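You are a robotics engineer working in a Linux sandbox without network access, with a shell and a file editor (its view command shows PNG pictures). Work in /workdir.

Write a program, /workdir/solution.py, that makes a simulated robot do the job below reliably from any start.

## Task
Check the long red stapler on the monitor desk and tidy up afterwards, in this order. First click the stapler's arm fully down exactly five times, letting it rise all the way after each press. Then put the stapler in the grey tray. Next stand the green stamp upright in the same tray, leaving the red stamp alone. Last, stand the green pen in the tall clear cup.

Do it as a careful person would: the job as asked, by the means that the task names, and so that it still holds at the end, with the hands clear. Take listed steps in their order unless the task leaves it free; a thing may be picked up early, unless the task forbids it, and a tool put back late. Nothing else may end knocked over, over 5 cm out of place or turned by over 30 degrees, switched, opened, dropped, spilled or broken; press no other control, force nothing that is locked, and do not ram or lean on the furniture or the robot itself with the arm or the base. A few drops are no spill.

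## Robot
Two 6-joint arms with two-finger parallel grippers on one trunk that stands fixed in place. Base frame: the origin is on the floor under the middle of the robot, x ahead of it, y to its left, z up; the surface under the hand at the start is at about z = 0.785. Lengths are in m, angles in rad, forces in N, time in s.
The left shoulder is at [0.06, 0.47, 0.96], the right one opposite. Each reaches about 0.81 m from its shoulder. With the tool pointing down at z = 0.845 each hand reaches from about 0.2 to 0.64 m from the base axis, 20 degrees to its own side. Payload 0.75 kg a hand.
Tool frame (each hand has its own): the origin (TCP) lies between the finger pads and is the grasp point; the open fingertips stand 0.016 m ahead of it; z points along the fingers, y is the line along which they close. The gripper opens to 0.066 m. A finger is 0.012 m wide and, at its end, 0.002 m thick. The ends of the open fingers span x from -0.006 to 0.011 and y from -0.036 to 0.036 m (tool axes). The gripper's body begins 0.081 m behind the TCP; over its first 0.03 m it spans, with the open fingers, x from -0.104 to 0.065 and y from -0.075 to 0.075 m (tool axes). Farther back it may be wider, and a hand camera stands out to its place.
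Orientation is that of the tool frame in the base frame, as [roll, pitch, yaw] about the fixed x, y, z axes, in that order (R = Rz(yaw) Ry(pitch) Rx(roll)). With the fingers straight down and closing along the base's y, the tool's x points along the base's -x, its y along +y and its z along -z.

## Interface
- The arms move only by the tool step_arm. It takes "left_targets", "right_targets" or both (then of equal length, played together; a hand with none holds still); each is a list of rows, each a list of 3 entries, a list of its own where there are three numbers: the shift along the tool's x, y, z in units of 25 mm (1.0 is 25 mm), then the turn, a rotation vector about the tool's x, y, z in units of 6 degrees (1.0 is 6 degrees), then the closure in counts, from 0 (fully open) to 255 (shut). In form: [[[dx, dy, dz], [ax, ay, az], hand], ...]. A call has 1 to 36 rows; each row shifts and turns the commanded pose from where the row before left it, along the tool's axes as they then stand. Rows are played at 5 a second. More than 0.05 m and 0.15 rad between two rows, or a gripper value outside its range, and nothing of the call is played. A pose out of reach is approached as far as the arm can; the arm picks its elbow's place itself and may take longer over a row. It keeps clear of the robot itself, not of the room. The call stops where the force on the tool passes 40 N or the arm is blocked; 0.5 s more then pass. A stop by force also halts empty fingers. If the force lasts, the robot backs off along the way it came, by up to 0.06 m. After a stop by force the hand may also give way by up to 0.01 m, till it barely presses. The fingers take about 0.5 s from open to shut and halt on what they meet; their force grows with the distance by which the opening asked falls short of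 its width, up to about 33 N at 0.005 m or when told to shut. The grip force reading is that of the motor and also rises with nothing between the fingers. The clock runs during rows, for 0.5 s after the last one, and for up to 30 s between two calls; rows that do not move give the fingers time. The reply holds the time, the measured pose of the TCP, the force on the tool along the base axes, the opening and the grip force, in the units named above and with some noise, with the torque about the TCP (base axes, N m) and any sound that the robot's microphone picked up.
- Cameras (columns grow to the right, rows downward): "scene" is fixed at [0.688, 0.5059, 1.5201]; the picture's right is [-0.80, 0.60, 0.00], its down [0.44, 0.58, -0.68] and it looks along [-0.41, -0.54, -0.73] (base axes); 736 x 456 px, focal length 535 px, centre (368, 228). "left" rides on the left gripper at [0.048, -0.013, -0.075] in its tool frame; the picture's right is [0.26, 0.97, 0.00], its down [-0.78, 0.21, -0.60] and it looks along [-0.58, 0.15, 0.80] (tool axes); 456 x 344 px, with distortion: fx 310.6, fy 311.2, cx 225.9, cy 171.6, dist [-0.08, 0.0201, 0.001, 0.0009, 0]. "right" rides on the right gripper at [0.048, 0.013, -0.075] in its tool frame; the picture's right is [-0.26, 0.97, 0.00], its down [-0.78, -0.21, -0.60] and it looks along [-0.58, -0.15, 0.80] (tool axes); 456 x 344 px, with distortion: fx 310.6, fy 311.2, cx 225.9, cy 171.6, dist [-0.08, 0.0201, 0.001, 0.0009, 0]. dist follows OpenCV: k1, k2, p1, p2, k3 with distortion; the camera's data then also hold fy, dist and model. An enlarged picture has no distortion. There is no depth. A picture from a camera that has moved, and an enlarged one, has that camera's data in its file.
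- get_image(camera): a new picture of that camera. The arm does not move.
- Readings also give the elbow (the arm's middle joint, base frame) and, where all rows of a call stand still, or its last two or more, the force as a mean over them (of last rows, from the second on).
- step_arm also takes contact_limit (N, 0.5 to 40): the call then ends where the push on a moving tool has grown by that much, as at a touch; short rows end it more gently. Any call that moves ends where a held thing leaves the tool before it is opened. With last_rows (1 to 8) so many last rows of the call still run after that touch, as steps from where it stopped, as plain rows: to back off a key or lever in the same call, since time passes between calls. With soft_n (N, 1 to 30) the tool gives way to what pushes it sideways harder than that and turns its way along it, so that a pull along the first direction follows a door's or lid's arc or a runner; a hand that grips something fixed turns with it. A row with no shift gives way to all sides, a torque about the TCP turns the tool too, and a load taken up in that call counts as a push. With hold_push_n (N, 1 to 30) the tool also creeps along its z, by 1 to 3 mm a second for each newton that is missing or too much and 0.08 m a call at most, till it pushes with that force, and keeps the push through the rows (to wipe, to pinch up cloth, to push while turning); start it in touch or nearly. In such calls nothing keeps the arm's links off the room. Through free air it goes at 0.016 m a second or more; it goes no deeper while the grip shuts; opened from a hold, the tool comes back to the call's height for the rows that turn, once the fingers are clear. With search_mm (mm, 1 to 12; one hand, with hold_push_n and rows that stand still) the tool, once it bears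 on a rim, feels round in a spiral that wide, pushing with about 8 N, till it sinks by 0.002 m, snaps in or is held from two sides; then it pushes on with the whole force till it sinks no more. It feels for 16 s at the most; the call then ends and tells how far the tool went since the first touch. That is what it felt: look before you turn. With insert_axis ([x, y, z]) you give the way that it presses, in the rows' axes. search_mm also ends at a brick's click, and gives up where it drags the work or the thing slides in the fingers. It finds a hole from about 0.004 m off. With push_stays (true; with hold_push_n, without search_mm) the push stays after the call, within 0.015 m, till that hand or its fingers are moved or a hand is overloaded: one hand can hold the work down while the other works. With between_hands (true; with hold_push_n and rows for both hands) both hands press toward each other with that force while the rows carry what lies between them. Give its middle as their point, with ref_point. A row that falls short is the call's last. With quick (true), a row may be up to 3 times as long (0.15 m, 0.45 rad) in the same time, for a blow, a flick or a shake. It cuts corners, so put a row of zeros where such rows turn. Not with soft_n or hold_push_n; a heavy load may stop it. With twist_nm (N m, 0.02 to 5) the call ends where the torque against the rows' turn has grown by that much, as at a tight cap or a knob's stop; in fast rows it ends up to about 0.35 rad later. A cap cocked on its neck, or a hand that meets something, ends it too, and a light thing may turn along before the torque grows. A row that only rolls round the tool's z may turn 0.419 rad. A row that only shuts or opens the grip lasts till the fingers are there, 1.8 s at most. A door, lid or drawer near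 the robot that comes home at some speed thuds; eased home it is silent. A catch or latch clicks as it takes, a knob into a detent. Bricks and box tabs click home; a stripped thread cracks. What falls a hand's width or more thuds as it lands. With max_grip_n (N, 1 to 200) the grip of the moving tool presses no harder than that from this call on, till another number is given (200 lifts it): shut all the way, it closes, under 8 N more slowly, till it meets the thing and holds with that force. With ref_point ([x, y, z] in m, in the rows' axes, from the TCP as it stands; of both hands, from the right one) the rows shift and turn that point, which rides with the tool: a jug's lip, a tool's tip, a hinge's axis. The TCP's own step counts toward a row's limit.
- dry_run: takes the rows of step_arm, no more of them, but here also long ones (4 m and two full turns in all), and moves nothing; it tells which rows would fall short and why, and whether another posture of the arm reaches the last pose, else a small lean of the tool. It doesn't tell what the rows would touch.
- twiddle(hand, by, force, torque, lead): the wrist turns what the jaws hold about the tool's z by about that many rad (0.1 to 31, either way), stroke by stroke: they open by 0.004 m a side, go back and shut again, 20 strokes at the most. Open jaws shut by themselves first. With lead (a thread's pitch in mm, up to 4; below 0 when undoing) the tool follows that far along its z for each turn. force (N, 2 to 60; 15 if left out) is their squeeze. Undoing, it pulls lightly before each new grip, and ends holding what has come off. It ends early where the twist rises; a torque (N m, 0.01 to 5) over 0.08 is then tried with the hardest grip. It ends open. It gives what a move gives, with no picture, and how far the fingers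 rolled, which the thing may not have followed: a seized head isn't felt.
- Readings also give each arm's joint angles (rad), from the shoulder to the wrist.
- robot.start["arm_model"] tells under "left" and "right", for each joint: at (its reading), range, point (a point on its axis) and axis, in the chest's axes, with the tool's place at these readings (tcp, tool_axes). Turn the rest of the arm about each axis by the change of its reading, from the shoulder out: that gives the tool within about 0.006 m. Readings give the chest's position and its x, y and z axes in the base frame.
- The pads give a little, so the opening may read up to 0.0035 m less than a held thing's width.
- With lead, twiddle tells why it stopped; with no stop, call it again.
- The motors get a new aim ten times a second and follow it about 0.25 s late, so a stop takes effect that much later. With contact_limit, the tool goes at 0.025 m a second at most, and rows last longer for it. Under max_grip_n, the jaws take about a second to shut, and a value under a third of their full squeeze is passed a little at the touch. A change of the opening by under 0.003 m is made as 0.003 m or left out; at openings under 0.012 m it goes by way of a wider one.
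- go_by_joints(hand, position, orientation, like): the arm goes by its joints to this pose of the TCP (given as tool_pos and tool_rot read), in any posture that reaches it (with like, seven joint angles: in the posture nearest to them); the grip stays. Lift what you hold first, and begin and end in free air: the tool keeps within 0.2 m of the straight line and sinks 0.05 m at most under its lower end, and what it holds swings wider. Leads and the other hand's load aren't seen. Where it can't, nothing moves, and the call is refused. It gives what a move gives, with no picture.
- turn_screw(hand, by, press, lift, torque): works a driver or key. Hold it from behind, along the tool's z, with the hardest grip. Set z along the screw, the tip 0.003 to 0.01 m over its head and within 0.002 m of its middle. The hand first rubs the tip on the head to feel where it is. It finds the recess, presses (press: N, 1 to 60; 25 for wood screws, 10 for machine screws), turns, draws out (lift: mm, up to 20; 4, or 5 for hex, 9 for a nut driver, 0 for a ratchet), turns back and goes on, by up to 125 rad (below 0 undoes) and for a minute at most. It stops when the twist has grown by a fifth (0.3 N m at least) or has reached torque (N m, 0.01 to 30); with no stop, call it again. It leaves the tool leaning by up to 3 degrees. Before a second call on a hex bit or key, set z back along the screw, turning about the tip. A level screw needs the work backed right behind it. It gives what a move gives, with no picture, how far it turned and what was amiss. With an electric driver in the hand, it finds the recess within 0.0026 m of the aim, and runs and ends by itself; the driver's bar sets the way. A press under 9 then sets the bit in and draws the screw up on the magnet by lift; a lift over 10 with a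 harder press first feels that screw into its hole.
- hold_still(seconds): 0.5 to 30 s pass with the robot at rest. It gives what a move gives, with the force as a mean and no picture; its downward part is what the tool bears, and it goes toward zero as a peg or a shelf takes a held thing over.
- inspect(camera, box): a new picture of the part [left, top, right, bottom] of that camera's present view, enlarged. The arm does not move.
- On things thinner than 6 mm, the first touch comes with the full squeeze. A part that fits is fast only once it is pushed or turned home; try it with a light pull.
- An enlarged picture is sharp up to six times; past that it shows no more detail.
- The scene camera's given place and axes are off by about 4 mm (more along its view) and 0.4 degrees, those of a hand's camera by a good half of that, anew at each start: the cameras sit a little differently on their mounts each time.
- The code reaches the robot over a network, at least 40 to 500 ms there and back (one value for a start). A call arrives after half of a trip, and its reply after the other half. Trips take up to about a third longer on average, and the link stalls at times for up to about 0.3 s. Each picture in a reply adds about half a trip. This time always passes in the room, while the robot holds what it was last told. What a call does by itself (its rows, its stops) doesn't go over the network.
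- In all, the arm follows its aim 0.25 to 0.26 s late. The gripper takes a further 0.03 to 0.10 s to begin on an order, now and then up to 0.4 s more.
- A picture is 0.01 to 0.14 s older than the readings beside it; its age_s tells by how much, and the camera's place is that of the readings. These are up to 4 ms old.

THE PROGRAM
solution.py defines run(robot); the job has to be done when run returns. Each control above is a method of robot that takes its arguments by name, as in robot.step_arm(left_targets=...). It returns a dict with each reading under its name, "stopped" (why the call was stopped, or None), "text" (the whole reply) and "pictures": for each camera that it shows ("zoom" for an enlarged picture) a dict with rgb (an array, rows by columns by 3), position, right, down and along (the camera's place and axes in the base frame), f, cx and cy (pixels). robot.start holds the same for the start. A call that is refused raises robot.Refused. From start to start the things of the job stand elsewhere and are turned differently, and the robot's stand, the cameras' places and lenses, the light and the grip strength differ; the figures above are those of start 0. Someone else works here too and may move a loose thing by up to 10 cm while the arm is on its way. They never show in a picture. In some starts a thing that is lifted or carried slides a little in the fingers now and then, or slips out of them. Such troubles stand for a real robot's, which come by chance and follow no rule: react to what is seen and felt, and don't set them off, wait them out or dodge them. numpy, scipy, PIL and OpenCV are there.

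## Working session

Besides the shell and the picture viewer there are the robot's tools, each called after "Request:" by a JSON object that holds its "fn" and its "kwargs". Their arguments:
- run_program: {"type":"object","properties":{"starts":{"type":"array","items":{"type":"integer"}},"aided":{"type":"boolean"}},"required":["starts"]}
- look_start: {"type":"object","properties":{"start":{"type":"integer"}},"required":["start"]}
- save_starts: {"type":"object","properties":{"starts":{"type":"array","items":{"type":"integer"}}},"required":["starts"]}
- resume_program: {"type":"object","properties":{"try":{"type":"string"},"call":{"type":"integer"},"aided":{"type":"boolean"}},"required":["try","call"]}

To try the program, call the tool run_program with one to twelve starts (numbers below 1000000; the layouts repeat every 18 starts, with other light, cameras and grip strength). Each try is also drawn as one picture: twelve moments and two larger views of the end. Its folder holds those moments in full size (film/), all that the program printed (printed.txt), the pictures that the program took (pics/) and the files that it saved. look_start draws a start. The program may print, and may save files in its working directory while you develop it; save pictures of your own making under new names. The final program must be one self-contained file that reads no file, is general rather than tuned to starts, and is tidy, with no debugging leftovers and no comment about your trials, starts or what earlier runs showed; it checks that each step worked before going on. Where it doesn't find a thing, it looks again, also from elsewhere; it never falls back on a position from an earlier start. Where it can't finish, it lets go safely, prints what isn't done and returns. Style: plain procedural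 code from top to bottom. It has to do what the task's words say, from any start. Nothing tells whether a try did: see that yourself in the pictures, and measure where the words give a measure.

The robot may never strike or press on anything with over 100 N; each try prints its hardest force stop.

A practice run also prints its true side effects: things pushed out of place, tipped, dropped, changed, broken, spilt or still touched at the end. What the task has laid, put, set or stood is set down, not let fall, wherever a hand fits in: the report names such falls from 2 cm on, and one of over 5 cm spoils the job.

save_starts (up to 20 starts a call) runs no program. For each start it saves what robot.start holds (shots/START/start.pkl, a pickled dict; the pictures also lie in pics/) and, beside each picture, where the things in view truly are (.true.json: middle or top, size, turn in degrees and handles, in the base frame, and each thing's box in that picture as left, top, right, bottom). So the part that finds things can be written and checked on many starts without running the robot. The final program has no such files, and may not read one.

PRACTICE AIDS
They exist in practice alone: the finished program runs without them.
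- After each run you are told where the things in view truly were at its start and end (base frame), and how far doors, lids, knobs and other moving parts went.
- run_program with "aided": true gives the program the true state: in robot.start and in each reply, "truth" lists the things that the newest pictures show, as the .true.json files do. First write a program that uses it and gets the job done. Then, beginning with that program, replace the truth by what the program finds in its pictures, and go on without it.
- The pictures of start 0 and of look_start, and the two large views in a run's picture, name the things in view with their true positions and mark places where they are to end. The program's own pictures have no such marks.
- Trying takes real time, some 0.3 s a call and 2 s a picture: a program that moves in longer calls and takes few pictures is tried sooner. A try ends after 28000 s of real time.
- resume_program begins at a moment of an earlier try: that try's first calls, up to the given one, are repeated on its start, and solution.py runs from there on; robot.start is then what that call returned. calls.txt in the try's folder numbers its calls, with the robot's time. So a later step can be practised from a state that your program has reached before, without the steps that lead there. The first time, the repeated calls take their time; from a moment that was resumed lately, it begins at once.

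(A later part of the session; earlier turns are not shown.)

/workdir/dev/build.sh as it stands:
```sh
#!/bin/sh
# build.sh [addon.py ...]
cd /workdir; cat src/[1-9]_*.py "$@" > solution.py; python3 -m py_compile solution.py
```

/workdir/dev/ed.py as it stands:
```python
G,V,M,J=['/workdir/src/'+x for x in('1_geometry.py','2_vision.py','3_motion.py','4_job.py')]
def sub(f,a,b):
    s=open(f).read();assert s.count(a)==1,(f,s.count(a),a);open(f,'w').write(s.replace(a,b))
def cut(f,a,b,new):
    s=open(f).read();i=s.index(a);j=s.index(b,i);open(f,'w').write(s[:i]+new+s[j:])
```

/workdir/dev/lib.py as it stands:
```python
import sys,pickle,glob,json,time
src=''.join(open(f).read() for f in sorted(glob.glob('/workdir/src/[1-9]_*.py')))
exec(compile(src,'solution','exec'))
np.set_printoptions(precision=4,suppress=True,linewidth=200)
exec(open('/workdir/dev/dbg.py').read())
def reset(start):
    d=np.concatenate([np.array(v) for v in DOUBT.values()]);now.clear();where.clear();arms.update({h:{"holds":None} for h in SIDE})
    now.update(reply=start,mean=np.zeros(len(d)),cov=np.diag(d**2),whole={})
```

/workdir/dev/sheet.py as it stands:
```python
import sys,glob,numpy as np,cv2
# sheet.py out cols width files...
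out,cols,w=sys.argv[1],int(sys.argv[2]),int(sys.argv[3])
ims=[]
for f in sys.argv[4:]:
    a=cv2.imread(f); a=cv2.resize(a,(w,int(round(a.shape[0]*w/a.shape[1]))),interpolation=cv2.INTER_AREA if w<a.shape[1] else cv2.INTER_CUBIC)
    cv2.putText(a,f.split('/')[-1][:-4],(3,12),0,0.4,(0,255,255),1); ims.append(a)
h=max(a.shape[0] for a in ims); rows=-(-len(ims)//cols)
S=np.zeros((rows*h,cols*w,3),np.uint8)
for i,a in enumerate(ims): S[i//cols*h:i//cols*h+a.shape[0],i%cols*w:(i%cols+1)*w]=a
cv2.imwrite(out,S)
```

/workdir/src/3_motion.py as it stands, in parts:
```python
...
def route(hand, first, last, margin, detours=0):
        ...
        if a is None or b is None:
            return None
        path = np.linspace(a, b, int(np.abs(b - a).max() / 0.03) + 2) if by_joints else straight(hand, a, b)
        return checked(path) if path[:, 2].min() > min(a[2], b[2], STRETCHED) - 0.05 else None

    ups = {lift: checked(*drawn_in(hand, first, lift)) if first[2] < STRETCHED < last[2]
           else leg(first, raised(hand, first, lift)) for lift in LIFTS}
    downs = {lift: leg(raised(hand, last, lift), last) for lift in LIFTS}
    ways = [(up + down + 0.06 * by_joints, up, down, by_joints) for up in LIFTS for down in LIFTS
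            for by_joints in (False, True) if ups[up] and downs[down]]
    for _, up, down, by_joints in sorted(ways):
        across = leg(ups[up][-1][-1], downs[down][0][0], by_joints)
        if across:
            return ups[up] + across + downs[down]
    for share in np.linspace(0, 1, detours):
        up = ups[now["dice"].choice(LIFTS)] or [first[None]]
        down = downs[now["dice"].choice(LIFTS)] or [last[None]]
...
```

```bash
cd /workdir && python3 - <<'E'
import sys;sys.path.append('dev')
from ed import *
sub(M,'ways = [(up + down + 0.06 * by_joints,','ways = [(np.hypot(up, down) + 0.06 * by_joints,')
E
awk 'length > 120' src/*.py
(python3 dev/t61.py 0 1 2 3 4 5 6 7 8 > dev/p1.txt 2>&1 & python3 dev/t61.py 9 10 11 12 13 14 15 16 17 > dev/p2.txt 2>&1; wait); cat dev/p1.txt dev/p2.txt
```

```text
0 sta hi51 rim28 | greR hi35 rim27 | gre hi115 rim22 | pen hi150 rim-
1 staR hi35 rim29 | sta hi51 rim26 | greR hi35 rim28 | gre hi115 rim22 | pen hi150 rim-
2 sta hi51 rim28 | gre hi128 rim22 | pen hi150 rim-
3 sta hi51 rim28 | gre hi128 rim22 | pen hi150 rim-
4 sta hi51 rim28 | gre hi128 rim22 | pen hi150 rim-
5 sta hi51 rim28 | gre hi128 rim31 | pen hi125 rim-
6 sta hi51 rim28 | gre hi63 rim31 | pen hi150 rim-
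7 sta hi51 rim28 | gre hi63 rim31 | pen hi150 rim-
8 sta hi75 rim31 | gre hi178 rim22 | pen hi125 rim-
9 sta hi51 rim28 | greR hi115 rim- | gre hi128 rim22 | pen hi190 rim-
10 sta hi51 rim28 | gre hi128 rim22 | pen hi125 rim-
11 sta hi51 rim28 | gre hi131 rim22 | pen hi150 rim-
12 staR hi125 rim41 | sta hi51 rim28 | gre hi128 rim22 | pen hi125 rim-
13 staR hi60 rim- | sta hi51 rim28 | gre hi128 rim31 | pen hi125 rim-
14 sta hi51 rim29 | greR hi125 rim- | gre hi128 rim22 | pen hi150 rim-
15 sta hi76 rim28 | gre hi128 rim22 | pen hi125 rim-
16 staR hi50 rim27 | sta hi51 rim28 | greR hi125 rim- | gre hi63 rim22 | pen hi150 rim-
17 m8 | m2 | staR hi92 rim13 | sta hi51 rim28 | gre hi88 rim34 | pen hi125 rim-
```

```bash
cd /workdir && (python3 dev/plan.py 0 1 2 3 4 5 6 7 8 > dev/p1.txt 2>&1 & python3 dev/plan.py 9 10 11 12 13 14 15 16 17 > dev/p2.txt 2>&1; wait); cat dev/p1.txt dev/p2.txt | grep -c '!!!'; cat dev/p1.txt dev/p2.txt | grep -o 'min[0-9.]*' | sort | head -3; cat dev/p1.txt dev/p2.txt | wc -l; dev/build.sh dev/dbg.py dev/log.py
```

```text
0
min0.80
min0.83
min0.85
18
```

Request:
{"fn": "run_program", "kwargs": {"starts": [101,102,103,104,105,106,107,108,109,110,111,112]}}

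```text
start 101: the program ran to its end; ended at 364 s after 269 calls; force stops 0; side effects: none; picture: runs/020_start101/film.png
truly, at the start (base frame, m): stapler arm middle [0.404, -0.028, 0.826], turned to -0.0 degrees (shut 0.0, open 9.0); stapler middle [0.403, -0.028, 0.801], turned 12.0 degrees; scrap tray top [0.326, -0.183, 0.788], turned 2.0 degrees; passed stamp middle [0.51, -0.02, 0.82], turned -90.0 degrees; pen middle [0.218, 0.132, 0.79], turned -77.0 degrees; tall sample cup middle [0.35, 0.23, 0.828], turned -16.0 degrees; scrap tray middle [0.326, -0.183, 0.796], turned 2.0 degrees; computer power button middle [0.577, 0.185, 0.914], slid to -0.0 (shut 0.0, open 0.004); reject stamp middle [0.48, 0.25, 0.82], turned -90.0 degrees; power adapter middle [0.615, -0.095, 0.801], turned -98.0 degrees; tied cable bundle middle [0.626, 0.066, 0.799], turned -78.0 degrees; adapter cord middle [0.667, -0.254, 0.789]
truly, at the end (base frame, m): stapler arm middle [0.326, -0.151, 0.829], turned to -0.0 degrees (shut 0.0, open 9.0); stapler middle [0.324, -0.151, 0.804], turned 3.0 degrees; scrap tray top [0.326, -0.183, 0.788], turned 2.0 degrees; passed stamp middle [0.368, -0.226, 0.823], turned -177.0 degrees; pen middle [0.35, 0.219, 0.86], turned -108.0 degrees; tall sample cup middle [0.35, 0.23, 0.828], turned -16.0 degrees; scrap tray middle [0.326, -0.183, 0.796], turned 2.0 degrees
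truly, parts that move: stapler arm turns from 0 (shut) to 9 (open) degrees: -0 at the start, -0 to 9 on the way, -0 at the end; computer power button slides from 0 (shut) to 4 (open) mm: -0 at the start, -0 to -0 on the way, -0 at the end; melt flow tester start button slides from 0 (shut) to 4 (open) mm: -0 at the start, -0 to -0 on the way, -0 at the end; right desk outlet switch turns from 0 (shut) to 24 (open) degrees: 24 at the start, 24 to 24 on the way, 24 at the end; melt flow tester heat button slides from 0 (shut) to 4 (open) mm: -0 at the start, -0 to -0 on the way, -0 at the end; melt flow tester purge button slides from 0 (shut) to 4 (open) mm: -0 at the start, -0 to -0 on the way, -0 at the end
All done.

start 102: the program ran to its end; ended at 517 s after 357 calls; force stops 0; side effects: none; picture: runs/020_start102/film.png
truly, at the start (base frame, m): stapler arm middle [0.461, 0.073, 0.826], turned to -0.0 degrees (shut 0.0, open 9.0); stapler middle [0.462, 0.072, 0.801], turned 132.0 degrees; scrap tray top [0.36, -0.207, 0.788], turned 108.0 degrees; passed stamp middle [0.56, -0.02, 0.82], turned -90.0 degrees; pen middle [0.305, 0.148, 0.79], turned 165.0 degrees; tall sample cup middle [0.352, 0.085, 0.828], turned 9.0 degrees; scrap tray middle [0.36, -0.207, 0.796], turned 108.0 degrees; reject stamp middle [0.53, 0.25, 0.82], turned -90.0 degrees; computer power button middle [0.627, 0.185, 0.914], slid to -0.0 (shut 0.0, open 0.004)
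truly, at the end (base frame, m): stapler arm middle [0.393, -0.198, 0.829], turned to -0.0 degrees (shut 0.0, open 9.0); stapler middle [0.393, -0.196, 0.804], turned -72.0 degrees; passed stamp middle [0.331, -0.26, 0.823], turned 108.0 degrees; pen middle [0.342, 0.085, 0.86], turned 168.0 degrees; tall sample cup middle [0.352, 0.085, 0.828], turned 9.0 degrees; scrap tray middle [0.36, -0.207, 0.796], turned 108.0 degrees; power adapter middle [0.665, -0.095, 0.801], turned -98.0 degrees; die plug knob middle [0.513, -0.544, 1.052], slid to 0.0 (shut 0.0, open 0.035); adapter cord middle [0.717, -0.254, 0.789]; reject stamp middle [0.53, 0.25, 0.82], turned -90.0 degrees
truly, parts that move: stapler arm turns from 0 (shut) to 9 (open) degrees: -0 at the start, -0 to 9 on the way, -0 at the end; computer power button slides from 0 (shut) to 4 (open) mm: -0 at the start, -0 to -0 on the way, -0 at the end; die plug knob slides from 0 (shut) to 35 (open) mm: 0 at the start, 0 to 0 on the way, 0 at the end; melt flow tester start button slides from 0 (shut) to 4 (open) mm: -0 at the start, -0 to -0 on the way, -0 at the end; right desk outlet switch turns from 0 (shut) to 24 (open) degrees: 24 at the start, 24 to 24 on the way, 24 at the end
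All done.

start 103: the program ran to its end; ended at 405 s after 307 calls; force stops 0; side effects: none; picture: runs/020_start103/film.png
truly, at the start (base frame, m): stapler arm middle [0.492, 0.096, 0.826], turned to -0.0 degrees (shut 0.0, open 9.0); stapler middle [0.493, 0.096, 0.801], turned -169.0 degrees; scrap tray top [0.357, -0.247, 0.788], turned -105.0 degrees; passed stamp middle [0.56, -0.02, 0.82], turned -90.0 degrees; pen middle [0.304, 0.117, 0.79], turned 164.0 degrees; tall sample cup middle [0.46, 0.236, 0.828], turned -139.0 degrees; scrap tray middle [0.357, -0.247, 0.796], turned -105.0 degrees; reject stamp middle [0.53, 0.25, 0.82], turned -90.0 degrees; computer power button middle [0.627, 0.185, 0.914], slid to -0.0 (shut 0.0, open 0.004)
truly, at the end (base frame, m): stapler arm middle [0.391, -0.257, 0.829], turned to -0.0 degrees (shut 0.0, open 9.0); stapler middle [0.391, -0.256, 0.804], turned -105.0 degrees; scrap tray top [0.357, -0.247, 0.788], turned -105.0 degrees; passed stamp middle [0.338, -0.202, 0.823], turned -104.0 degrees; pen middle [0.457, 0.245, 0.859], turned 95.0 degrees; tall sample cup middle [0.46, 0.236, 0.828], turned -139.0 degrees; scrap tray middle [0.357, -0.247, 0.796], turned -105.0 degrees; power adapter middle [0.665, -0.095, 0.801], turned -98.0 degrees; reject stamp middle [0.53, 0.25, 0.82], turned -90.0 degrees; computer monitor middle [0.735, 0.485, 1.062], turned -90.0 degrees; computer power button middle [0.627, 0.185, 0.914], slid to -0.0 (shut 0.0, open 0.004)
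truly, parts that move: stapler arm turns from 0 (shut) to 9 (open) degrees: -0 at the start, -0 to 9 on the way, -0 at the end; computer power button slides from 0 (shut) to 4 (open) mm: -0 at the start, -0 to -0 on the way, -0 at the end; die plug knob slides from 0 (shut) to 35 (open) mm: 0 at the start, 0 to 0 on the way, 0 at the end; melt flow tester start button slides from 0 (shut) to 4 (open) mm: -0 at the start, -0 to -0 on the way, -0 at the end; melt flow tester heat button slides from 0 (shut) to 4 (open) mm: -0 at the start, -0 to -0 on the way, -0 at the end; melt flow tester purge button slides from 0 (shut) to 4 (open) mm: -0 at the start, -0 to -0 on the way, -0 at the end; melt flow bench drawer slides from 0 (shut) to 410 (open) mm: 0 at the start, 0 to 0 on the way, 0 at the end; melt flow tester cut button slides from 0 (shut) to 4 (open) mm: -0 at the start, -0 to -0 on the way, -0 at the end
All done.

start 104: the program ran to its end; ended at 608 s after 333 calls; force stops 0; side effects: none; picture: runs/020_start104/film.png
truly, at the start (base frame, m): stapler arm middle [0.488, -0.045, 0.826], turned to -0.0 degrees (shut 0.0, open 9.0); stapler middle [0.487, -0.045, 0.801], turned -5.0 degrees; scrap tray top [0.428, -0.201, 0.788], turned 165.0 degrees; passed stamp middle [0.61, 0.03, 0.82], turned -90.0 degrees; pen middle [0.326, 0.099, 0.79], turned -89.0 degrees; tall sample cup middle [0.489, 0.235, 0.828], turned 0.0 degrees; scrap tray middle [0.428, -0.201, 0.796], turned 165.0 degrees; die plug knob middle [0.563, -0.494, 1.052], slid to 0.0 (shut 0.0, open 0.035); reject stamp middle [0.58, 0.3, 0.82], turned -90.0 degrees
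truly, at the end (base frame, m): stapler arm middle [0.439, -0.171, 0.829], turned to -0.0 degrees (shut 0.0, open 9.0); stapler middle [0.437, -0.17, 0.804], turned -14.0 degrees; passed stamp middle [0.456, -0.255, 0.823], turned -15.0 degrees; pen middle [0.481, 0.228, 0.86], turned -133.0 degrees; tall sample cup middle [0.489, 0.235, 0.828], turned 0.0 degrees; scrap tray middle [0.428, -0.201, 0.796], turned 166.0 degrees; die plug knob middle [0.563, -0.494, 1.052], slid to 0.0 (shut 0.0, open 0.035); reject stamp middle [0.58, 0.3, 0.82], turned -90.0 degrees; power adapter middle [0.715, -0.045, 0.801], turned -98.0 degrees; adapter cord middle [0.767, -0.204, 0.789]; computer power button middle [0.677, 0.235, 0.914], slid to -0.0 (shut 0.0, open 0.004)
truly, parts that move: stapler arm turns from 0 (shut) to 9 (open) degrees: -0 at the start, -0 to 9 on the way, -0 at the end; die plug knob slides from 0 (shut) to 35 (open) mm: 0 at the start, 0 to 0 on the way, 0 at the end; computer power button slides from 0 (shut) to 4 (open) mm: -0 at the start, -0 to -0 on the way, -0 at the end; melt flow tester start button slides from 0 (shut) to 4 (open) mm: -0 at the start, -0 to -0 on the way, -0 at the end; melt flow bench drawer slides from 0 (shut) to 410 (open) mm: 0 at the start, 0 to 0 on the way, 0 at the end; right desk outlet switch turns from 0 (shut) to 24 (open) degrees: 24 at the start, 24 to 24 on the way, 24 at the end
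Trouble: the stapler is not seen with its arm up.
All done.

start 105: the program ran to its end; ended at 410 s after 287 calls; force stops 0; side effects: none; picture: runs/020_start105/film.png
truly, at the start (base frame, m): stapler arm middle [0.438, 0.047, 0.826], turned to -0.0 degrees (shut 0.0, open 9.0); stapler middle [0.438, 0.046, 0.801], turned 86.0 degrees; scrap tray top [0.35, -0.222, 0.788], turned -31.0 degrees; passed stamp middle [0.56, -0.07, 0.82], turned -90.0 degrees; pen middle [0.333, 0.19, 0.79], turned -32.0 degrees; tall sample cup middle [0.38, 0.081, 0.828], turned 87.0 degrees; scrap tray middle [0.35, -0.222, 0.796], turned -31.0 degrees; reject stamp middle [0.53, 0.2, 0.82], turned -90.0 degrees; computer power button middle [0.627, 0.135, 0.914], slid to -0.0 (shut 0.0, open 0.004)
truly, at the end (base frame, m): stapler arm middle [0.368, -0.191, 0.829], turned to -0.0 degrees (shut 0.0, open 9.0); stapler middle [0.369, -0.192, 0.804], turned 149.0 degrees; scrap tray top [0.35, -0.222, 0.788], turned -31.0 degrees; passed stamp middle [0.328, -0.26, 0.823], turned 149.0 degrees; pen middle [0.381, 0.091, 0.86], turned 79.0 degrees; tall sample cup middle [0.38, 0.081, 0.828], turned 87.0 degrees; scrap tray middle [0.35, -0.222, 0.796], turned -31.0 degrees; power adapter middle [0.665, -0.145, 0.801], turned -98.0 degrees; computer power button middle [0.627, 0.135, 0.914], slid to -0.0 (shut 0.0, open 0.004); tied cable bundle middle [0.676, 0.016, 0.799], turned -78.0 degrees; reject stamp middle [0.53, 0.2, 0.82], turned -90.0 degrees; adapter cord middle [0.717, -0.304, 0.789]
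truly, parts that move: stapler arm turns from 0 (shut) to 9 (open) degrees: -0 at the start, -0 to 9 on the way, -0 at the end; computer power button slides from 0 (shut) to 4 (open) mm: -0 at the start, -0 to -0 on the way, -0 at the end; die plug knob slides from 0 (shut) to 35 (open) mm: 0 at the start, 0 to 0 on the way, 0 at the end; melt flow tester start button slides from 0 (shut) to 4 (open) mm: -0 at the start, -0 to -0 on the way, -0 at the end; right desk outlet switch turns from 0 (shut) to 24 (open) degrees: 24 at the start, 24 to 24 on the way, 24 at the end
Trouble: the stapler is not seen with its arm up.
All done.

start 106: the program ran to its end; ended at 533 s after 354 calls; force stops 0; side effects: none; picture: runs/020_start106/film.png
truly, at the start (base frame, m): stapler arm middle [0.471, 0.011, 0.826], turned to -0.0 degrees (shut 0.0, open 9.0); stapler middle [0.471, 0.01, 0.801], turned 106.0 degrees; scrap tray top [0.406, -0.214, 0.788], turned -144.0 degrees; passed stamp middle [0.61, 0.03, 0.82], turned -90.0 degrees; pen middle [0.43, 0.172, 0.79], turned -70.0 degrees; tall sample cup middle [0.527, 0.286, 0.828], turned 169.0 degrees; scrap tray middle [0.406, -0.214, 0.796], turned -144.0 degrees; reject stamp middle [0.58, 0.3, 0.82], turned -90.0 degrees; computer power button middle [0.677, 0.235, 0.914], slid to -0.0 (shut 0.0, open 0.004); die plug knob middle [0.563, -0.494, 1.052], slid to 0.0 (shut 0.0, open 0.035)
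truly, at the end (base frame, m): stapler arm middle [0.427, -0.243, 0.829], turned to -0.0 degrees (shut 0.0, open 9.0); stapler middle [0.426, -0.243, 0.804], turned 37.0 degrees; scrap tray top [0.405, -0.215, 0.788], turned -144.0 degrees; passed stamp middle [0.41, -0.154, 0.823], turned 37.0 degrees; pen middle [0.522, 0.276, 0.859], turned -99.0 degrees; tall sample cup middle [0.527, 0.286, 0.828], turned 169.0 degrees; scrap tray middle [0.405, -0.215, 0.796], turned -144.0 degrees; die plug knob middle [0.563, -0.494, 1.052], slid to 0.0 (shut 0.0, open 0.035); reject stamp middle [0.58, 0.3, 0.82], turned -90.0 degrees; power adapter middle [0.715, -0.045, 0.801], turned -98.0 degrees; computer power button middle [0.677, 0.235, 0.914], slid to -0.0 (shut 0.0, open 0.004); adapter cord middle [0.767, -0.204, 0.789]
truly, parts that move: stapler arm turns from 0 (shut) to 9 (open) degrees: -0 at the start, -0 to 9 on the way, -0 at the end; computer power button slides from 0 (shut) to 4 (open) mm: -0 at the start, -0 to -0 on the way, -0 at the end; die plug knob slides from 0 (shut) to 35 (open) mm: 0 at the start, 0 to 0 on the way, 0 at the end; melt flow tester start button slides from 0 (shut) to 4 (open) mm: -0 at the start, -0 to -0 on the way, -0 at the end; melt flow tester heat button slides from 0 (shut) to 4 (open) mm: -0 at the start, -0 to -0 on the way, -0 at the end; melt flow tester purge button slides from 0 (shut) to 4 (open) mm: -0 at the start, -0 to -0 on the way, -0 at the end; melt flow tester cut button slides from 0 (shut) to 4 (open) mm: -0 at the start, -0 to -0 on the way, -0 at the end; melt flow bench drawer slides from 0 (shut) to 410 (open) mm: 0 at the start, 0 to 0 on the way, 0 at the end
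All done.

start 107: the program ran to its end; ended at 602 s after 356 calls; force stops 0; side effects: none; picture: runs/020_start107/film.png
truly, at the start (base frame, m): stapler arm middle [0.453, 0.013, 0.826], turned to -0.0 degrees (shut 0.0, open 9.0); stapler middle [0.454, 0.012, 0.801], turned 141.0 degrees; scrap tray top [0.416, -0.195, 0.788], turned 47.0 degrees; passed stamp middle [0.56, -0.02, 0.82], turned -90.0 degrees; pen middle [0.289, 0.035, 0.79], turned 80.0 degrees; tall sample cup middle [0.41, 0.122, 0.828], turned -59.0 degrees; scrap tray middle [0.416, -0.195, 0.796], turned 47.0 degrees; computer power button middle [0.627, 0.185, 0.914], slid to -0.0 (shut 0.0, open 0.004); reject stamp middle [0.53, 0.25, 0.82], turned -90.0 degrees; power adapter middle [0.665, -0.095, 0.801], turned -98.0 degrees
truly, at the end (base frame, m): stapler arm middle [0.393, -0.169, 0.829], turned to -0.0 degrees (shut 0.0, open 9.0); stapler middle [0.392, -0.17, 0.804], turned 47.0 degrees; passed stamp middle [0.476, -0.195, 0.823], turned -133.0 degrees; pen middle [0.415, 0.13, 0.859], turned 47.0 degrees; tall sample cup middle [0.41, 0.122, 0.828], turned -59.0 degrees; scrap tray middle [0.416, -0.195, 0.796], turned 47.0 degrees; power adapter middle [0.665, -0.095, 0.801], turned -98.0 degrees; reject stamp middle [0.53, 0.25, 0.82], turned -90.0 degrees; adapter cord middle [0.717, -0.254, 0.789]; computer power button middle [0.627, 0.185, 0.914], slid to -0.0 (shut 0.0, open 0.004); tied cable bundle middle [0.676, 0.066, 0.799], turned -78.0 degrees
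truly, parts that move: stapler arm turns from 0 (shut) to 9 (open) degrees: -0 at the start, -0 to 9 on the way, -0 at the end; computer power button slides from 0 (shut) to 4 (open) mm: -0 at the start, -0 to -0 on the way, -0 at the end; die plug knob slides from 0 (shut) to 35 (open) mm: 0 at the start, 0 to 0 on the way, 0 at the end; melt flow tester start button slides from 0 (shut) to 4 (open) mm: -0 at the start, -0 to -0 on the way, -0 at the end
All done.

start 108: the program ran to its end; ended at 479 s after 314 calls; force stops 0; side effects: none; picture: runs/020_start108/film.png
truly, at the start (base frame, m): stapler arm middle [0.43, 0.045, 0.826], turned to -0.0 degrees (shut 0.0, open 9.0); stapler middle [0.431, 0.045, 0.801], turned -166.0 degrees; scrap tray top [0.316, -0.136, 0.788], turned 102.0 degrees; passed stamp middle [0.56, 0.03, 0.82], turned -90.0 degrees; pen middle [0.431, 0.227, 0.79], turned -89.0 degrees; tall sample cup middle [0.383, 0.149, 0.828], turned -108.0 degrees; scrap tray middle [0.316, -0.136, 0.796], turned 102.0 degrees; reject stamp middle [0.53, 0.3, 0.82], turned -90.0 degrees; computer power button middle [0.627, 0.235, 0.914], slid to -0.0 (shut 0.0, open 0.004)
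truly, at the end (base frame, m): stapler arm middle [0.35, -0.127, 0.829], turned to -0.0 degrees (shut 0.0, open 9.0); stapler middle [0.35, -0.129, 0.804], turned 102.0 degrees; passed stamp middle [0.265, -0.105, 0.823], turned -80.0 degrees; pen middle [0.388, 0.158, 0.859], turned -113.0 degrees; tall sample cup middle [0.383, 0.149, 0.828], turned -108.0 degrees; scrap tray middle [0.316, -0.136, 0.796], turned 102.0 degrees; power adapter middle [0.665, -0.045, 0.801], turned -98.0 degrees; reject stamp middle [0.53, 0.3, 0.82], turned -90.0 degrees; computer power button middle [0.627, 0.235, 0.914], slid to -0.0 (shut 0.0, open 0.004)
truly, parts that move: stapler arm turns from 0 (shut) to 9 (open) degrees: -0 at the start, -0 to 9 on the way, -0 at the end; computer power button slides from 0 (shut) to 4 (open) mm: -0 at the start, -0 to -0 on the way, -0 at the end; die plug knob slides from 0 (shut) to 35 (open) mm: 0 at the start, 0 to 0 on the way, 0 at the end; melt flow tester start button slides from 0 (shut) to 4 (open) mm: -0 at the start, -0 to -0 on the way, -0 at the end; melt flow tester heat button slides from 0 (shut) to 4 (open) mm: -0 at the start, -0 to -0 on the way, -0 at the end; right desk outlet switch turns from 0 (shut) to 24 (open) degrees: 24 at the start, 24 to 24 on the way, 24 at the end
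All done.

start 109: the program ran to its end; ended at 496 s after 360 calls; force stops 0; side effects: none; picture: runs/020_start109/film.png
truly, at the start (base frame, m): stapler arm middle [0.474, 0.143, 0.826], turned to -0.0 degrees (shut 0.0, open 9.0); stapler middle [0.474, 0.144, 0.801], turned -107.0 degrees; scrap tray top [0.359, -0.178, 0.788], turned -41.0 degrees; passed stamp middle [0.56, 0.03, 0.82], turned -90.0 degrees; pen middle [0.308, 0.183, 0.79], turned -131.0 degrees; tall sample cup middle [0.419, 0.267, 0.828], turned 56.0 degrees; scrap tray middle [0.359, -0.178, 0.796], turned -41.0 degrees; computer power button middle [0.627, 0.235, 0.914], slid to -0.0 (shut 0.0, open 0.004); reject stamp middle [0.53, 0.3, 0.82], turned -90.0 degrees
truly, at the end (base frame, m): stapler arm middle [0.364, -0.187, 0.829], turned to -0.0 degrees (shut 0.0, open 9.0); stapler middle [0.363, -0.187, 0.804], turned -34.0 degrees; passed stamp middle [0.336, -0.265, 0.823], turned 145.0 degrees; pen middle [0.42, 0.256, 0.859], turned -82.0 degrees; tall sample cup middle [0.419, 0.267, 0.828], turned 56.0 degrees; scrap tray middle [0.343, -0.216, 0.796], turned -35.0 degrees; reject stamp middle [0.53, 0.3, 0.82], turned -90.0 degrees; power adapter middle [0.665, -0.045, 0.801], turned -98.0 degrees; computer power button middle [0.627, 0.235, 0.914], slid to -0.0 (shut 0.0, open 0.004); adapter cord middle [0.717, -0.204, 0.789]; computer monitor middle [0.735, 0.535, 1.062], turned -90.0 degrees
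truly, parts that move: stapler arm turns from 0 (shut) to 9 (open) degrees: -0 at the start, -0 to 9 on the way, -0 at the end; computer power button slides from 0 (shut) to 4 (open) mm: -0 at the start, -0 to -0 on the way, -0 at the end; die plug knob slides from 0 (shut) to 35 (open) mm: 0 at the start, 0 to 0 on the way, 0 at the end; melt flow tester start button slides from 0 (shut) to 4 (open) mm: -0 at the start, -0 to -0 on the way, -0 at the end; melt flow tester heat button slides from 0 (shut) to 4 (open) mm: -0 at the start, -0 to -0 on the way, -0 at the end; melt flow tester purge button slides from 0 (shut) to 4 (open) mm: -0 at the start, -0 to -0 on the way, -0 at the end; strand knock-off pin slides from 0 (shut) to 25 (open) mm: 0 at the start, 0 to 0 on the way, 0 at the end; melt flow bench drawer slides from 0 (shut) to 410 (open) mm: 0 at the start, 0 to 0 on the way, 0 at the end
Trouble: the tray is not where it was.
All done.

start 110: the program ran to its end; ended at 376 s after 266 calls; force stops 0; side effects: none; picture: runs/020_start110/film.png
truly, at the start (base frame, m): stapler arm middle [0.404, -0.024, 0.826], turned to -0.0 degrees (shut 0.0, open 9.0); stapler middle [0.405, -0.024, 0.801], turned -176.0 degrees; scrap tray top [0.449, -0.26, 0.788], turned 112.0 degrees; passed stamp middle [0.56, -0.02, 0.82], turned -90.0 degrees; pen middle [0.388, 0.238, 0.79], turned 89.0 degrees; tall sample cup middle [0.433, 0.061, 0.828], turned -90.0 degrees; scrap tray middle [0.449, -0.26, 0.796], turned 112.0 degrees; reject stamp middle [0.53, 0.25, 0.82], turned -90.0 degrees; computer power button middle [0.627, 0.185, 0.914], slid to -0.0 (shut 0.0, open 0.004); power adapter middle [0.665, -0.095, 0.801],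 turned -98.0 degrees
truly, at the end (base frame, m): stapler arm middle [0.417, -0.272, 0.829], turned to -0.0 degrees (shut 0.0, open 9.0); stapler middle [0.418, -0.274, 0.804], turned 112.0 degrees; scrap tray top [0.45, -0.259, 0.788], turned 112.0 degrees; passed stamp middle [0.484, -0.224, 0.823], turned 112.0 degrees; pen middle [0.427, 0.07, 0.859], turned 114.0 degrees; tall sample cup middle [0.433, 0.061, 0.828], turned -90.0 degrees; scrap tray middle [0.45, -0.259, 0.796], turned 112.0 degrees; power adapter middle [0.665, -0.095, 0.801], turned -98.0 degrees; adapter cord middle [0.717, -0.254, 0.789]; reject stamp middle [0.53, 0.25, 0.82], turned -90.0 degrees; computer power button middle [0.627, 0.185, 0.914], slid to -0.0 (shut 0.0, open 0.004)
truly, parts that move: stapler arm turns from 0 (shut) to 9 (open) degrees: -0 at the start, -0 to 9 on the way, -0 at the end; computer power button slides from 0 (shut) to 4 (open) mm: -0 at the start, -0 to -0 on the way, -0 at the end; die plug knob slides from 0 (shut) to 35 (open) mm: 0 at the start, 0 to 0 on the way, 0 at the end; right desk outlet switch turns from 0 (shut) to 24 (open) degrees: 24 at the start, 24 to 24 on the way, 24 at the end
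All done.

start 111: the program ran to its end; ended at 379 s after 249 calls; force stops 0; side effects: none; picture: runs/020_start111/film.png
truly, at the start (base frame, m): stapler arm middle [0.275, -0.014, 0.826], turned to -0.0 degrees (shut 0.0, open 9.0); stapler middle [0.274, -0.014, 0.801], turned 16.0 degrees; scrap tray top [0.409, -0.203, 0.788], turned 164.0 degrees; passed stamp middle [0.51, -0.02, 0.82], turned -90.0 degrees; pen middle [0.278, 0.172, 0.79], turned -6.0 degrees; tall sample cup middle [0.395, 0.068, 0.828], turned 114.0 degrees; scrap tray middle [0.409, -0.203, 0.796], turned 164.0 degrees; computer power button middle [0.577, 0.185, 0.914], slid to -0.0 (shut 0.0, open 0.004); reject stamp middle [0.48, 0.25, 0.82], turned -90.0 degrees; tied cable bundle middle [0.626, 0.066, 0.799], turned -78.0 degrees
truly, at the end (base frame, m): stapler arm middle [0.421, -0.171, 0.829], turned to -0.0 degrees (shut 0.0, open 9.0); stapler middle [0.419, -0.171, 0.804], turned -16.0 degrees; scrap tray top [0.409, -0.203, 0.788], turned 164.0 degrees; passed stamp middle [0.377, -0.24, 0.823], turned 164.0 degrees; pen middle [0.399, 0.058, 0.859], turned -67.0 degrees; tall sample cup middle [0.395, 0.068, 0.828], turned 114.0 degrees; scrap tray middle [0.409, -0.203, 0.796], turned 164.0 degrees; power adapter middle [0.615, -0.095, 0.801], turned -98.0 degrees; reject stamp middle [0.48, 0.25, 0.82], turned -90.0 degrees; adapter cord middle [0.667, -0.254, 0.789]; computer power button middle [0.577, 0.185, 0.914], slid to -0.0 (shut 0.0, open 0.004)
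truly, parts that move: stapler arm turns from 0 (shut) to 9 (open) degrees: -0 at the start, -0 to 9 on the way, -0 at the end; computer power button slides from 0 (shut) to 4 (open) mm: -0 at the start, -0 to -0 on the way, -0 at the end; right desk outlet switch turns from 0 (shut) to 24 (open) degrees: 24 at the start, 24 to 24 on the way, 24 at the end
All done.

start 112: the program ran to its end; ended at 522 s after 297 calls; force stops 0; side effects: none; picture: runs/020_start112/film.png
truly, at the start (base frame, m): stapler arm middle [0.4, 0.002, 0.826], turned to -0.0 degrees (shut 0.0, open 9.0); stapler middle [0.4, 0.003, 0.801], turned -100.0 degrees; scrap tray top [0.369, -0.236, 0.788], turned 64.0 degrees; passed stamp middle [0.56, -0.02, 0.82], turned -90.0 degrees; pen middle [0.376, 0.213, 0.79], turned 136.0 degrees; tall sample cup middle [0.474, 0.042, 0.828], turned 76.0 degrees; reject stamp middle [0.53, 0.25, 0.82], turned -90.0 degrees; computer power button middle [0.627, 0.185, 0.914], slid to -0.0 (shut 0.0, open 0.004); scrap tray middle [0.369, -0.236, 0.796], turned 64.0 degrees
truly, at the end (base frame, m): stapler arm middle [0.401, -0.25, 0.829], turned to -0.0 degrees (shut 0.0, open 9.0); stapler middle [0.4, -0.251, 0.804], turned 65.0 degrees; scrap tray top [0.369, -0.236, 0.788], turned 64.0 degrees; passed stamp middle [0.329, -0.218, 0.823], turned 64.0 degrees; pen middle [0.465, 0.045, 0.859], turned 129.0 degrees; tall sample cup middle [0.474, 0.042, 0.828], turned 76.0 degrees; scrap tray middle [0.369, -0.236, 0.796], turned 64.0 degrees; power adapter middle [0.665, -0.095, 0.801], turned -98.0 degrees; adapter cord middle [0.717, -0.254, 0.789]; reject stamp middle [0.53, 0.25, 0.82], turned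 -90.0 degrees; computer power button middle [0.627, 0.185, 0.914], slid to -0.0 (shut 0.0, open 0.004)
truly, parts that move: stapler arm turns from 0 (shut) to 9 (open) degrees: -0 at the start, -0 to 9 on the way, -0 at the end; computer power button slides from 0 (shut) to 4 (open) mm: -0 at the start, -0 to -0 on the way, -0 at the end; die plug knob slides from 0 (shut) to 35 (open) mm: 0 at the start, 0 to 0 on the way, 0 at the end; melt flow tester start button slides from 0 (shut) to 4 (open) mm: -0 at the start, -0 to -0 on the way, -0 at the end; melt flow tester heat button slides from 0 (shut) to 4 (open) mm: -0 at the start, -0 to -0 on the way, -0 at the end; melt flow tester purge button slides from 0 (shut) to 4 (open) mm: -0 at the start, -0 to -0 on the way, -0 at the end; melt flow bench drawer slides from 0 (shut) to 410 (open) mm: 0 at the start, 0 to 0 on the way, 0 at the end; melt flow tester cut button slides from 0 (shut) to 4 (open) mm: -0 at the start, -0 to -0 on the way, -0 at the end
Trouble: the stapler's arm was not felt on its stop.
All done.
```

```bash
cd /workdir && for s in $(seq 101 112); do echo -n "$s:$(grep -c ' click ' runs/020_start$s/log.txt) "; done; echo; grep -B22 -A16 '!!' runs/020_start109/log.txt | cut -c1-175; echo ======; grep -B16 -A22 '!!' runs/020_start112/log.txt | grep -v ' see v' | cut -c1-150
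```

```text
101:5 102:5 103:5 104:5 105:5 106:5 107:5 108:5 109:5 110:5 111:5 112:5 
 196.4 c138  see v055 right f292 sta+100/58 gre+98/130 tra?100/17
 196.4 c139  see v056 scene f1904 sta+100/118 tra?100/22
 196.4 c139  look stapler True moved [-0.1  0.5  0.2] [-0.  0. -0.] at [329.8   2.  785.6] err 
 202.5 c143  reach r [326.2  -0.3 851.2] miss [-0.7 -0.7  0.5] 0.1deg F [ 6.  12.5 -0.5] w55.9
 202.5 c144  see v057 right f292 sta+100/53 gre+100/103 tra?100/11
 202.5 c144  look stapler True moved [-0.  -0.  -0.1] [-0.  0.  0.] at [329.8   2.  785.5] err 
 207.0 c147  reach r [329.9   0.4 829.5] miss [ 0.4 -0.2 -0. ] 0.2deg F [-2.3 -6.2 -4.6] w55.9
 210.4 c150  fingers r 0 ->33.1 33.0
 214.1 c152  reach r [329.5   1.  855.3] miss [1.1 0.4 2.7] 0.7deg F [ 4.   9.2 -8.9] w33.1
 214.1 c152 == set_down stapler
 214.1 c155  see v058 right f292 sta+96/38 gre+100/36 tra?100/12
 214.1 c155  see v059 scene f1879 sta+100/105 tra+94/25
 214.1 c155  see v060 left f723 sta+100/96 gre+100/30 tra?100/22
 214.1 c155  look stapler True moved [-0.1 -0.5 -0.2] [ 0.9 -0.1 -0.1] TCP in thing [ 0.4 -0.4 44.6] held
 216.4 c156  travel l [ 178.2  217.  1129.3] miss [0.6 1.2 1.6] 0.4deg q [-1.1 -0.6  2.   0.   1.2 -0. ] w65.7
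 216.4 c157  see v061 scene f1180 sta+100/103 gre+100/130 tra+100/39
 216.4 c157  look tray True moved [-0.1  0.1 -0. ] [ 0.  0. -0.] at [ 364.  -181.   784.9] err 
 223.0 c159  travel r [ 386.1 -154.7  880.6] miss [  1.3  -8.5 -12.7] 2.5deg q [ 0.9  0.4  1.6 -0.2  1.1  1.6] w34.2
 223.0 c160  see v062 scene f1180 sta-0/64 gre+100/130 tra-0/78
 223.0 c161  see v063 left f516 sta-0/41 tra-18/86
 223.0 c162  see v064 right f292 sta-4/41 tra?0/12
 223.0 c162  look tray False moved [-0. -0.  0.] [-0.  0.  0.] at [ 364.  -181.   784.9] err 
 223.0 c162 !! set_down the tray is not where it was
 223.0 c162 == back_off left
 223.0 c162 == back_off right
 227.2 c164  reach r [ 384.8 -146.2  913.3] miss [-0.2  0.4 -0.3] 0.5deg F [ -1.   -0.8 -10.5] w34.2
 227.2 c164 == tidy stapler
 227.2 c164 == set_down stapler
 227.2 c167  see v065 right f292 sta-4/41 tra?0/19
 227.2 c167  see v066 scene f1740 sta-0/92 gre?100/5 tra-2/69
 227.2 c167  see v067 left f780 sta-0/75 tra-6/50
 227.2 c167  see v068 right f292 sta+91/50 tra?0/20
 227.2 c167  see v069 scene f1740 sta?58/38 gre?100/5 tra-4/72
 227.2 c167  see v070 left f780 sta-41/42 tra-3/48
 227.2 c167  see v071 right f292 sta?62/62 tra?0/20
 227.2 c167  see v072 scene f1740 sta?0/36 gre?100/3 tra-4/73
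 227.2 c167  see v073 left f780 sta-8/41 tra-3/45
 227.2 c167  see v074 right f292 sta+79/52 tra?0/19
 227.2 c167  see v075 scene f1740 sta?0/39 gre?100/3 tra-4/72
======
  83.6 c48 press left touch z 861.1
  86.2 c49    z 862.3 [413.8  41.3] aim-read -9.8 [ 1.8 -4.   6.2]
  86.2 c49  reach l [412.9  41.  861.1] miss [-0.9 -0.3 -1.1] 0.3deg F [ 1.8 -4.   6.2] w0.0
  88.5 c50    z 845.1 [415.4  45. ] aim-read -14.4 [ 2.  -3.3 13.2]
  88.5 c50  reach l [413.6  44.9 840.3] miss [-1.8 -0.  -4.8] 0.4deg F [ 2.  -3.3 13.2] w0.0
  90.0 c51    z 845.0 [415.8  44.8] aim-read -18.3 [ 0.9 -2.4 17.8]
  90.0 c51 click 1
  97.5 c55  reach l [412.9  41.  873.1] miss [-0.8  1.4 -1.7] 0.4deg F [-1.6  2.2 -7.8] w0.0
  97.5 c56  look stapler True moved [-0.1 -1.   0. ] [-0.   0.  -0.2] at [402.2   1.3 784.9] err 
  97.5 c56 press left touch z 861.1
 100.0 c57    z 861.2 [413.9  40. ] aim-read -9.7 [ 3.8 -3.8  6.9]
 100.0 c57  reach l [412.9  40.  861.1] miss [-0.9  0.  -0.1] 0.4deg F [ 3.8 -3.8  6.9] w0.0
 102.3 c58    z 839.6 [412.7  44.1] aim-read -8.8 [ 2.9 -5.6  5.7]
 102.3 c58  reach l [413.7  43.9 840.3] miss [ 1.  -0.1  0.7] 0.1deg F [ 2.9 -5.6  5.7] w0.0
 103.8 c59    z 836.5 [413.2  44.2] aim-read -9.7 [ 2.  -3.6  6. ]
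 103.8 c59 !! press the stapler's arm was not felt on its stop
 103.8 c59 == back_off left
 107.4 c60    z 883.9 [402.   49.7] aim-read 15.9 [ 12.4 -15.8  -5. ]
 107.4 c60  reach l [401.6  49.7 884.8] miss [-0.4  0.   0.9] 0.5deg F [ 12.4 -15.8  -5. ] w0.0
 112.6 c61    z 1121.7 [220.6 257. ] aim-read 5.9 [-0.1 -2.7 -9. ]
 112.6 c61  travel l [ 225.5  253.9 1117.8] miss [ 4.9 -3.  -3.9] 1.2deg q [-0.9 -0.5  1.9  0.   1.4 -0. ] w0.0
 114.7 c62    z 1121.9 [220.9 257.3] aim-read 5.7 [ 3.3 -0.3  3.6]
 114.7 c62 == back_off right
 114.7 c62 == click_stapler
 114.7 c62 == find stapler
 114.7 c65  look stapler False moved [-0.2 -0.1  0. ] [-0.  0.  0.] at [402.    1.2 784.9] err 
 118.7 c66    z 1122.9 [222.  248.3] aim-read -1.9 [-2.8  5.8 -3.4]
 118.7 c66  travel l [ 223.7  250.  1120.8] miss [ 1.7  1.7 -2.2] 0.8deg q [-1.  -0.5  1.9  0.   1.3 -0. ] w65.7
 118.7 c66  travel r [ 220.4 -246.6 1122.1] miss [ 2.  -0.4 -0.2] 0.6deg q [ 1.  -0.6  1.9 -0.   1.3  0. ] w65.9
 118.7 c69  look stapler False moved [-0.1 -0.  -0. ] [-0.  0. -0.] at [401.9   1.1 784.9] err 
 118.7 c73  search scene stapler False True [391.5  78.3 785. ]
```

```bash
cd /workdir && R=runs/020_start109; python3 dev/sheet.py dev/s.png 4 380 $R/v058.jpg $R/v059.jpg $R/v060.jpg $R/v061.jpg $R/v062.jpg $R/v063.jpg $R/v064.jpg $R/v067.jpg; grep -A200 '!!' $R/log.txt | grep -v ' see v' | sed -n 6,34p | cut -c1-170; sed -n 156,164p $R/calls.txt
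```

```text
 227.2 c164 == set_down stapler
 227.2 c167  look stapler True moved [23.2 -0.2 -6.5] [ 0.2 42.4 -0.1] TCP in thing [10.9 -0.3 47.1] held
 227.2 c167  travel l [ 178.4  217.1 1129.3] miss [1.3 0.7 2.5] 0.4deg q [-1.1 -0.6  2.  -0.   1.2 -0. ] w65.7
 227.2 c170  look tray False moved [ 0.4  0.2 -0. ] [0. 0. 0.] at [ 365.1 -180.6  784.9] err 
 227.2 c170 == find tray
 227.2 c173  look tray False moved [ 0.1  0.  -0. ] [-0.  0.  0.] at [ 365.2 -180.6  784.9] err 
 227.2 c173  travel l [ 178.6  217.2 1129.3] miss [1.3 0.8 2.5] 0.4deg q [-1.1 -0.6  2.  -0.   1.2 -0. ] w65.7
 227.2 c176  look tray False moved [ 0.1  0.  -0. ] [-0.  0.  0.] at [ 365.3 -180.5  784.9] err 
 227.2 c179  search scene tray False True [ 350.7 -218.7  785. ]
 227.2 c182  look tray True moved [ 0.1 -0.1 -0. ] [ 0. -0.  0.] at [ 350.8 -218.8  784.9] err 
 240.9 c183  travel r [ 361.5 -184.5  883. ] miss [0.7 0.4 0.7] 0.6deg q [ 1.1  0.5  1.8 -1.   1.3  2.3] w34.2
 240.9 c184  look tray True moved [ 0.3 -0.  -0. ] [0. 0. 0.] at [ 351.1 -218.9  784.9] err 
 240.9 c187  look stapler True moved [ 0.1 -0.8 -4.5] [ 0.5 -0.8  0. ] TCP in thing [ 6.7 -0.9 44.5] held
 248.2 c190  reach r [ 367.3 -186.4  880.3] miss [-0.1  0.   0.1] 0.4deg F [ -4.3 -10.5  -0.2] w34.2
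 250.8 c191  reach r [ 367.3 -186.4  842.3] miss [0.3 0.3 0.8] 0.4deg F [-0.6 -0.3  2.5] w34.2
 250.8 c192  look tray True moved [-0. -0. -0.] [0. 0. 0.] at [ 352.9 -218.9  784.8] err 
 250.8 c195  look stapler True moved [-0.5 -0.2 -0.4] [-0.1  0.6 -0.5] TCP in thing [ 7.1 -0.9 43.8] held
 255.1 c196  reach r [ 367.  -186.1  841.5] miss [0.2 0.1 0.2] 0.4deg F [-2.2 -8.1  2.1] w34.2
 260.0 c200  reach r [ 367.  -186.1  831.5] miss [-0.5 -1.4 -1.3] 0.2deg F [ -4.9 -13.2   4.5] w34.2
 264.6 c203  fingers r 0.056 ->56.2 0.1
 267.8 c204  reach r [ 334.1 -163.2  863.6] miss [-0.9  0.5 -1.5] 0.6deg F [-0.3 -2.8 -8.2] w56.2
 275.1 c205  travel r [ 249.9 -293.7 1103.5] miss [ 2.1  3.6 -2. ] 1.0deg q [ 0.8 -0.4  1.9  0.   1.5  0. ] w56.2
 277.1 c206 == find tray
 277.1 c207  look tray True moved [-0.3  0.6 -0. ] [ 0. -0. -0.] at [ 352.6 -218.2  784.7] err 
 277.1 c207 == find stapler
 277.1 c208  look stapler True moved [ 0.   0.3 -0. ] [ 0.2 -0.1 -0. ] at [ 371.6 -188.   788.6] err 
 277.1 c208 == tidy green stamp
 277.1 c208 == find tray
 277.1 c209  look tray True moved [-0. -0. -0.] [ 0. -0. -0.] at [ 352.6 -218.3  784.7] err 
156 216.4 s step_arm
157 216.5 s inspect
158 219.0 s step_arm
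159 223.0 s step_arm
160 223.0 s inspect
161 223.3 s inspect
162 223.5 s inspect
163 225.7 s step_arm
164 227.2 s step_arm
```

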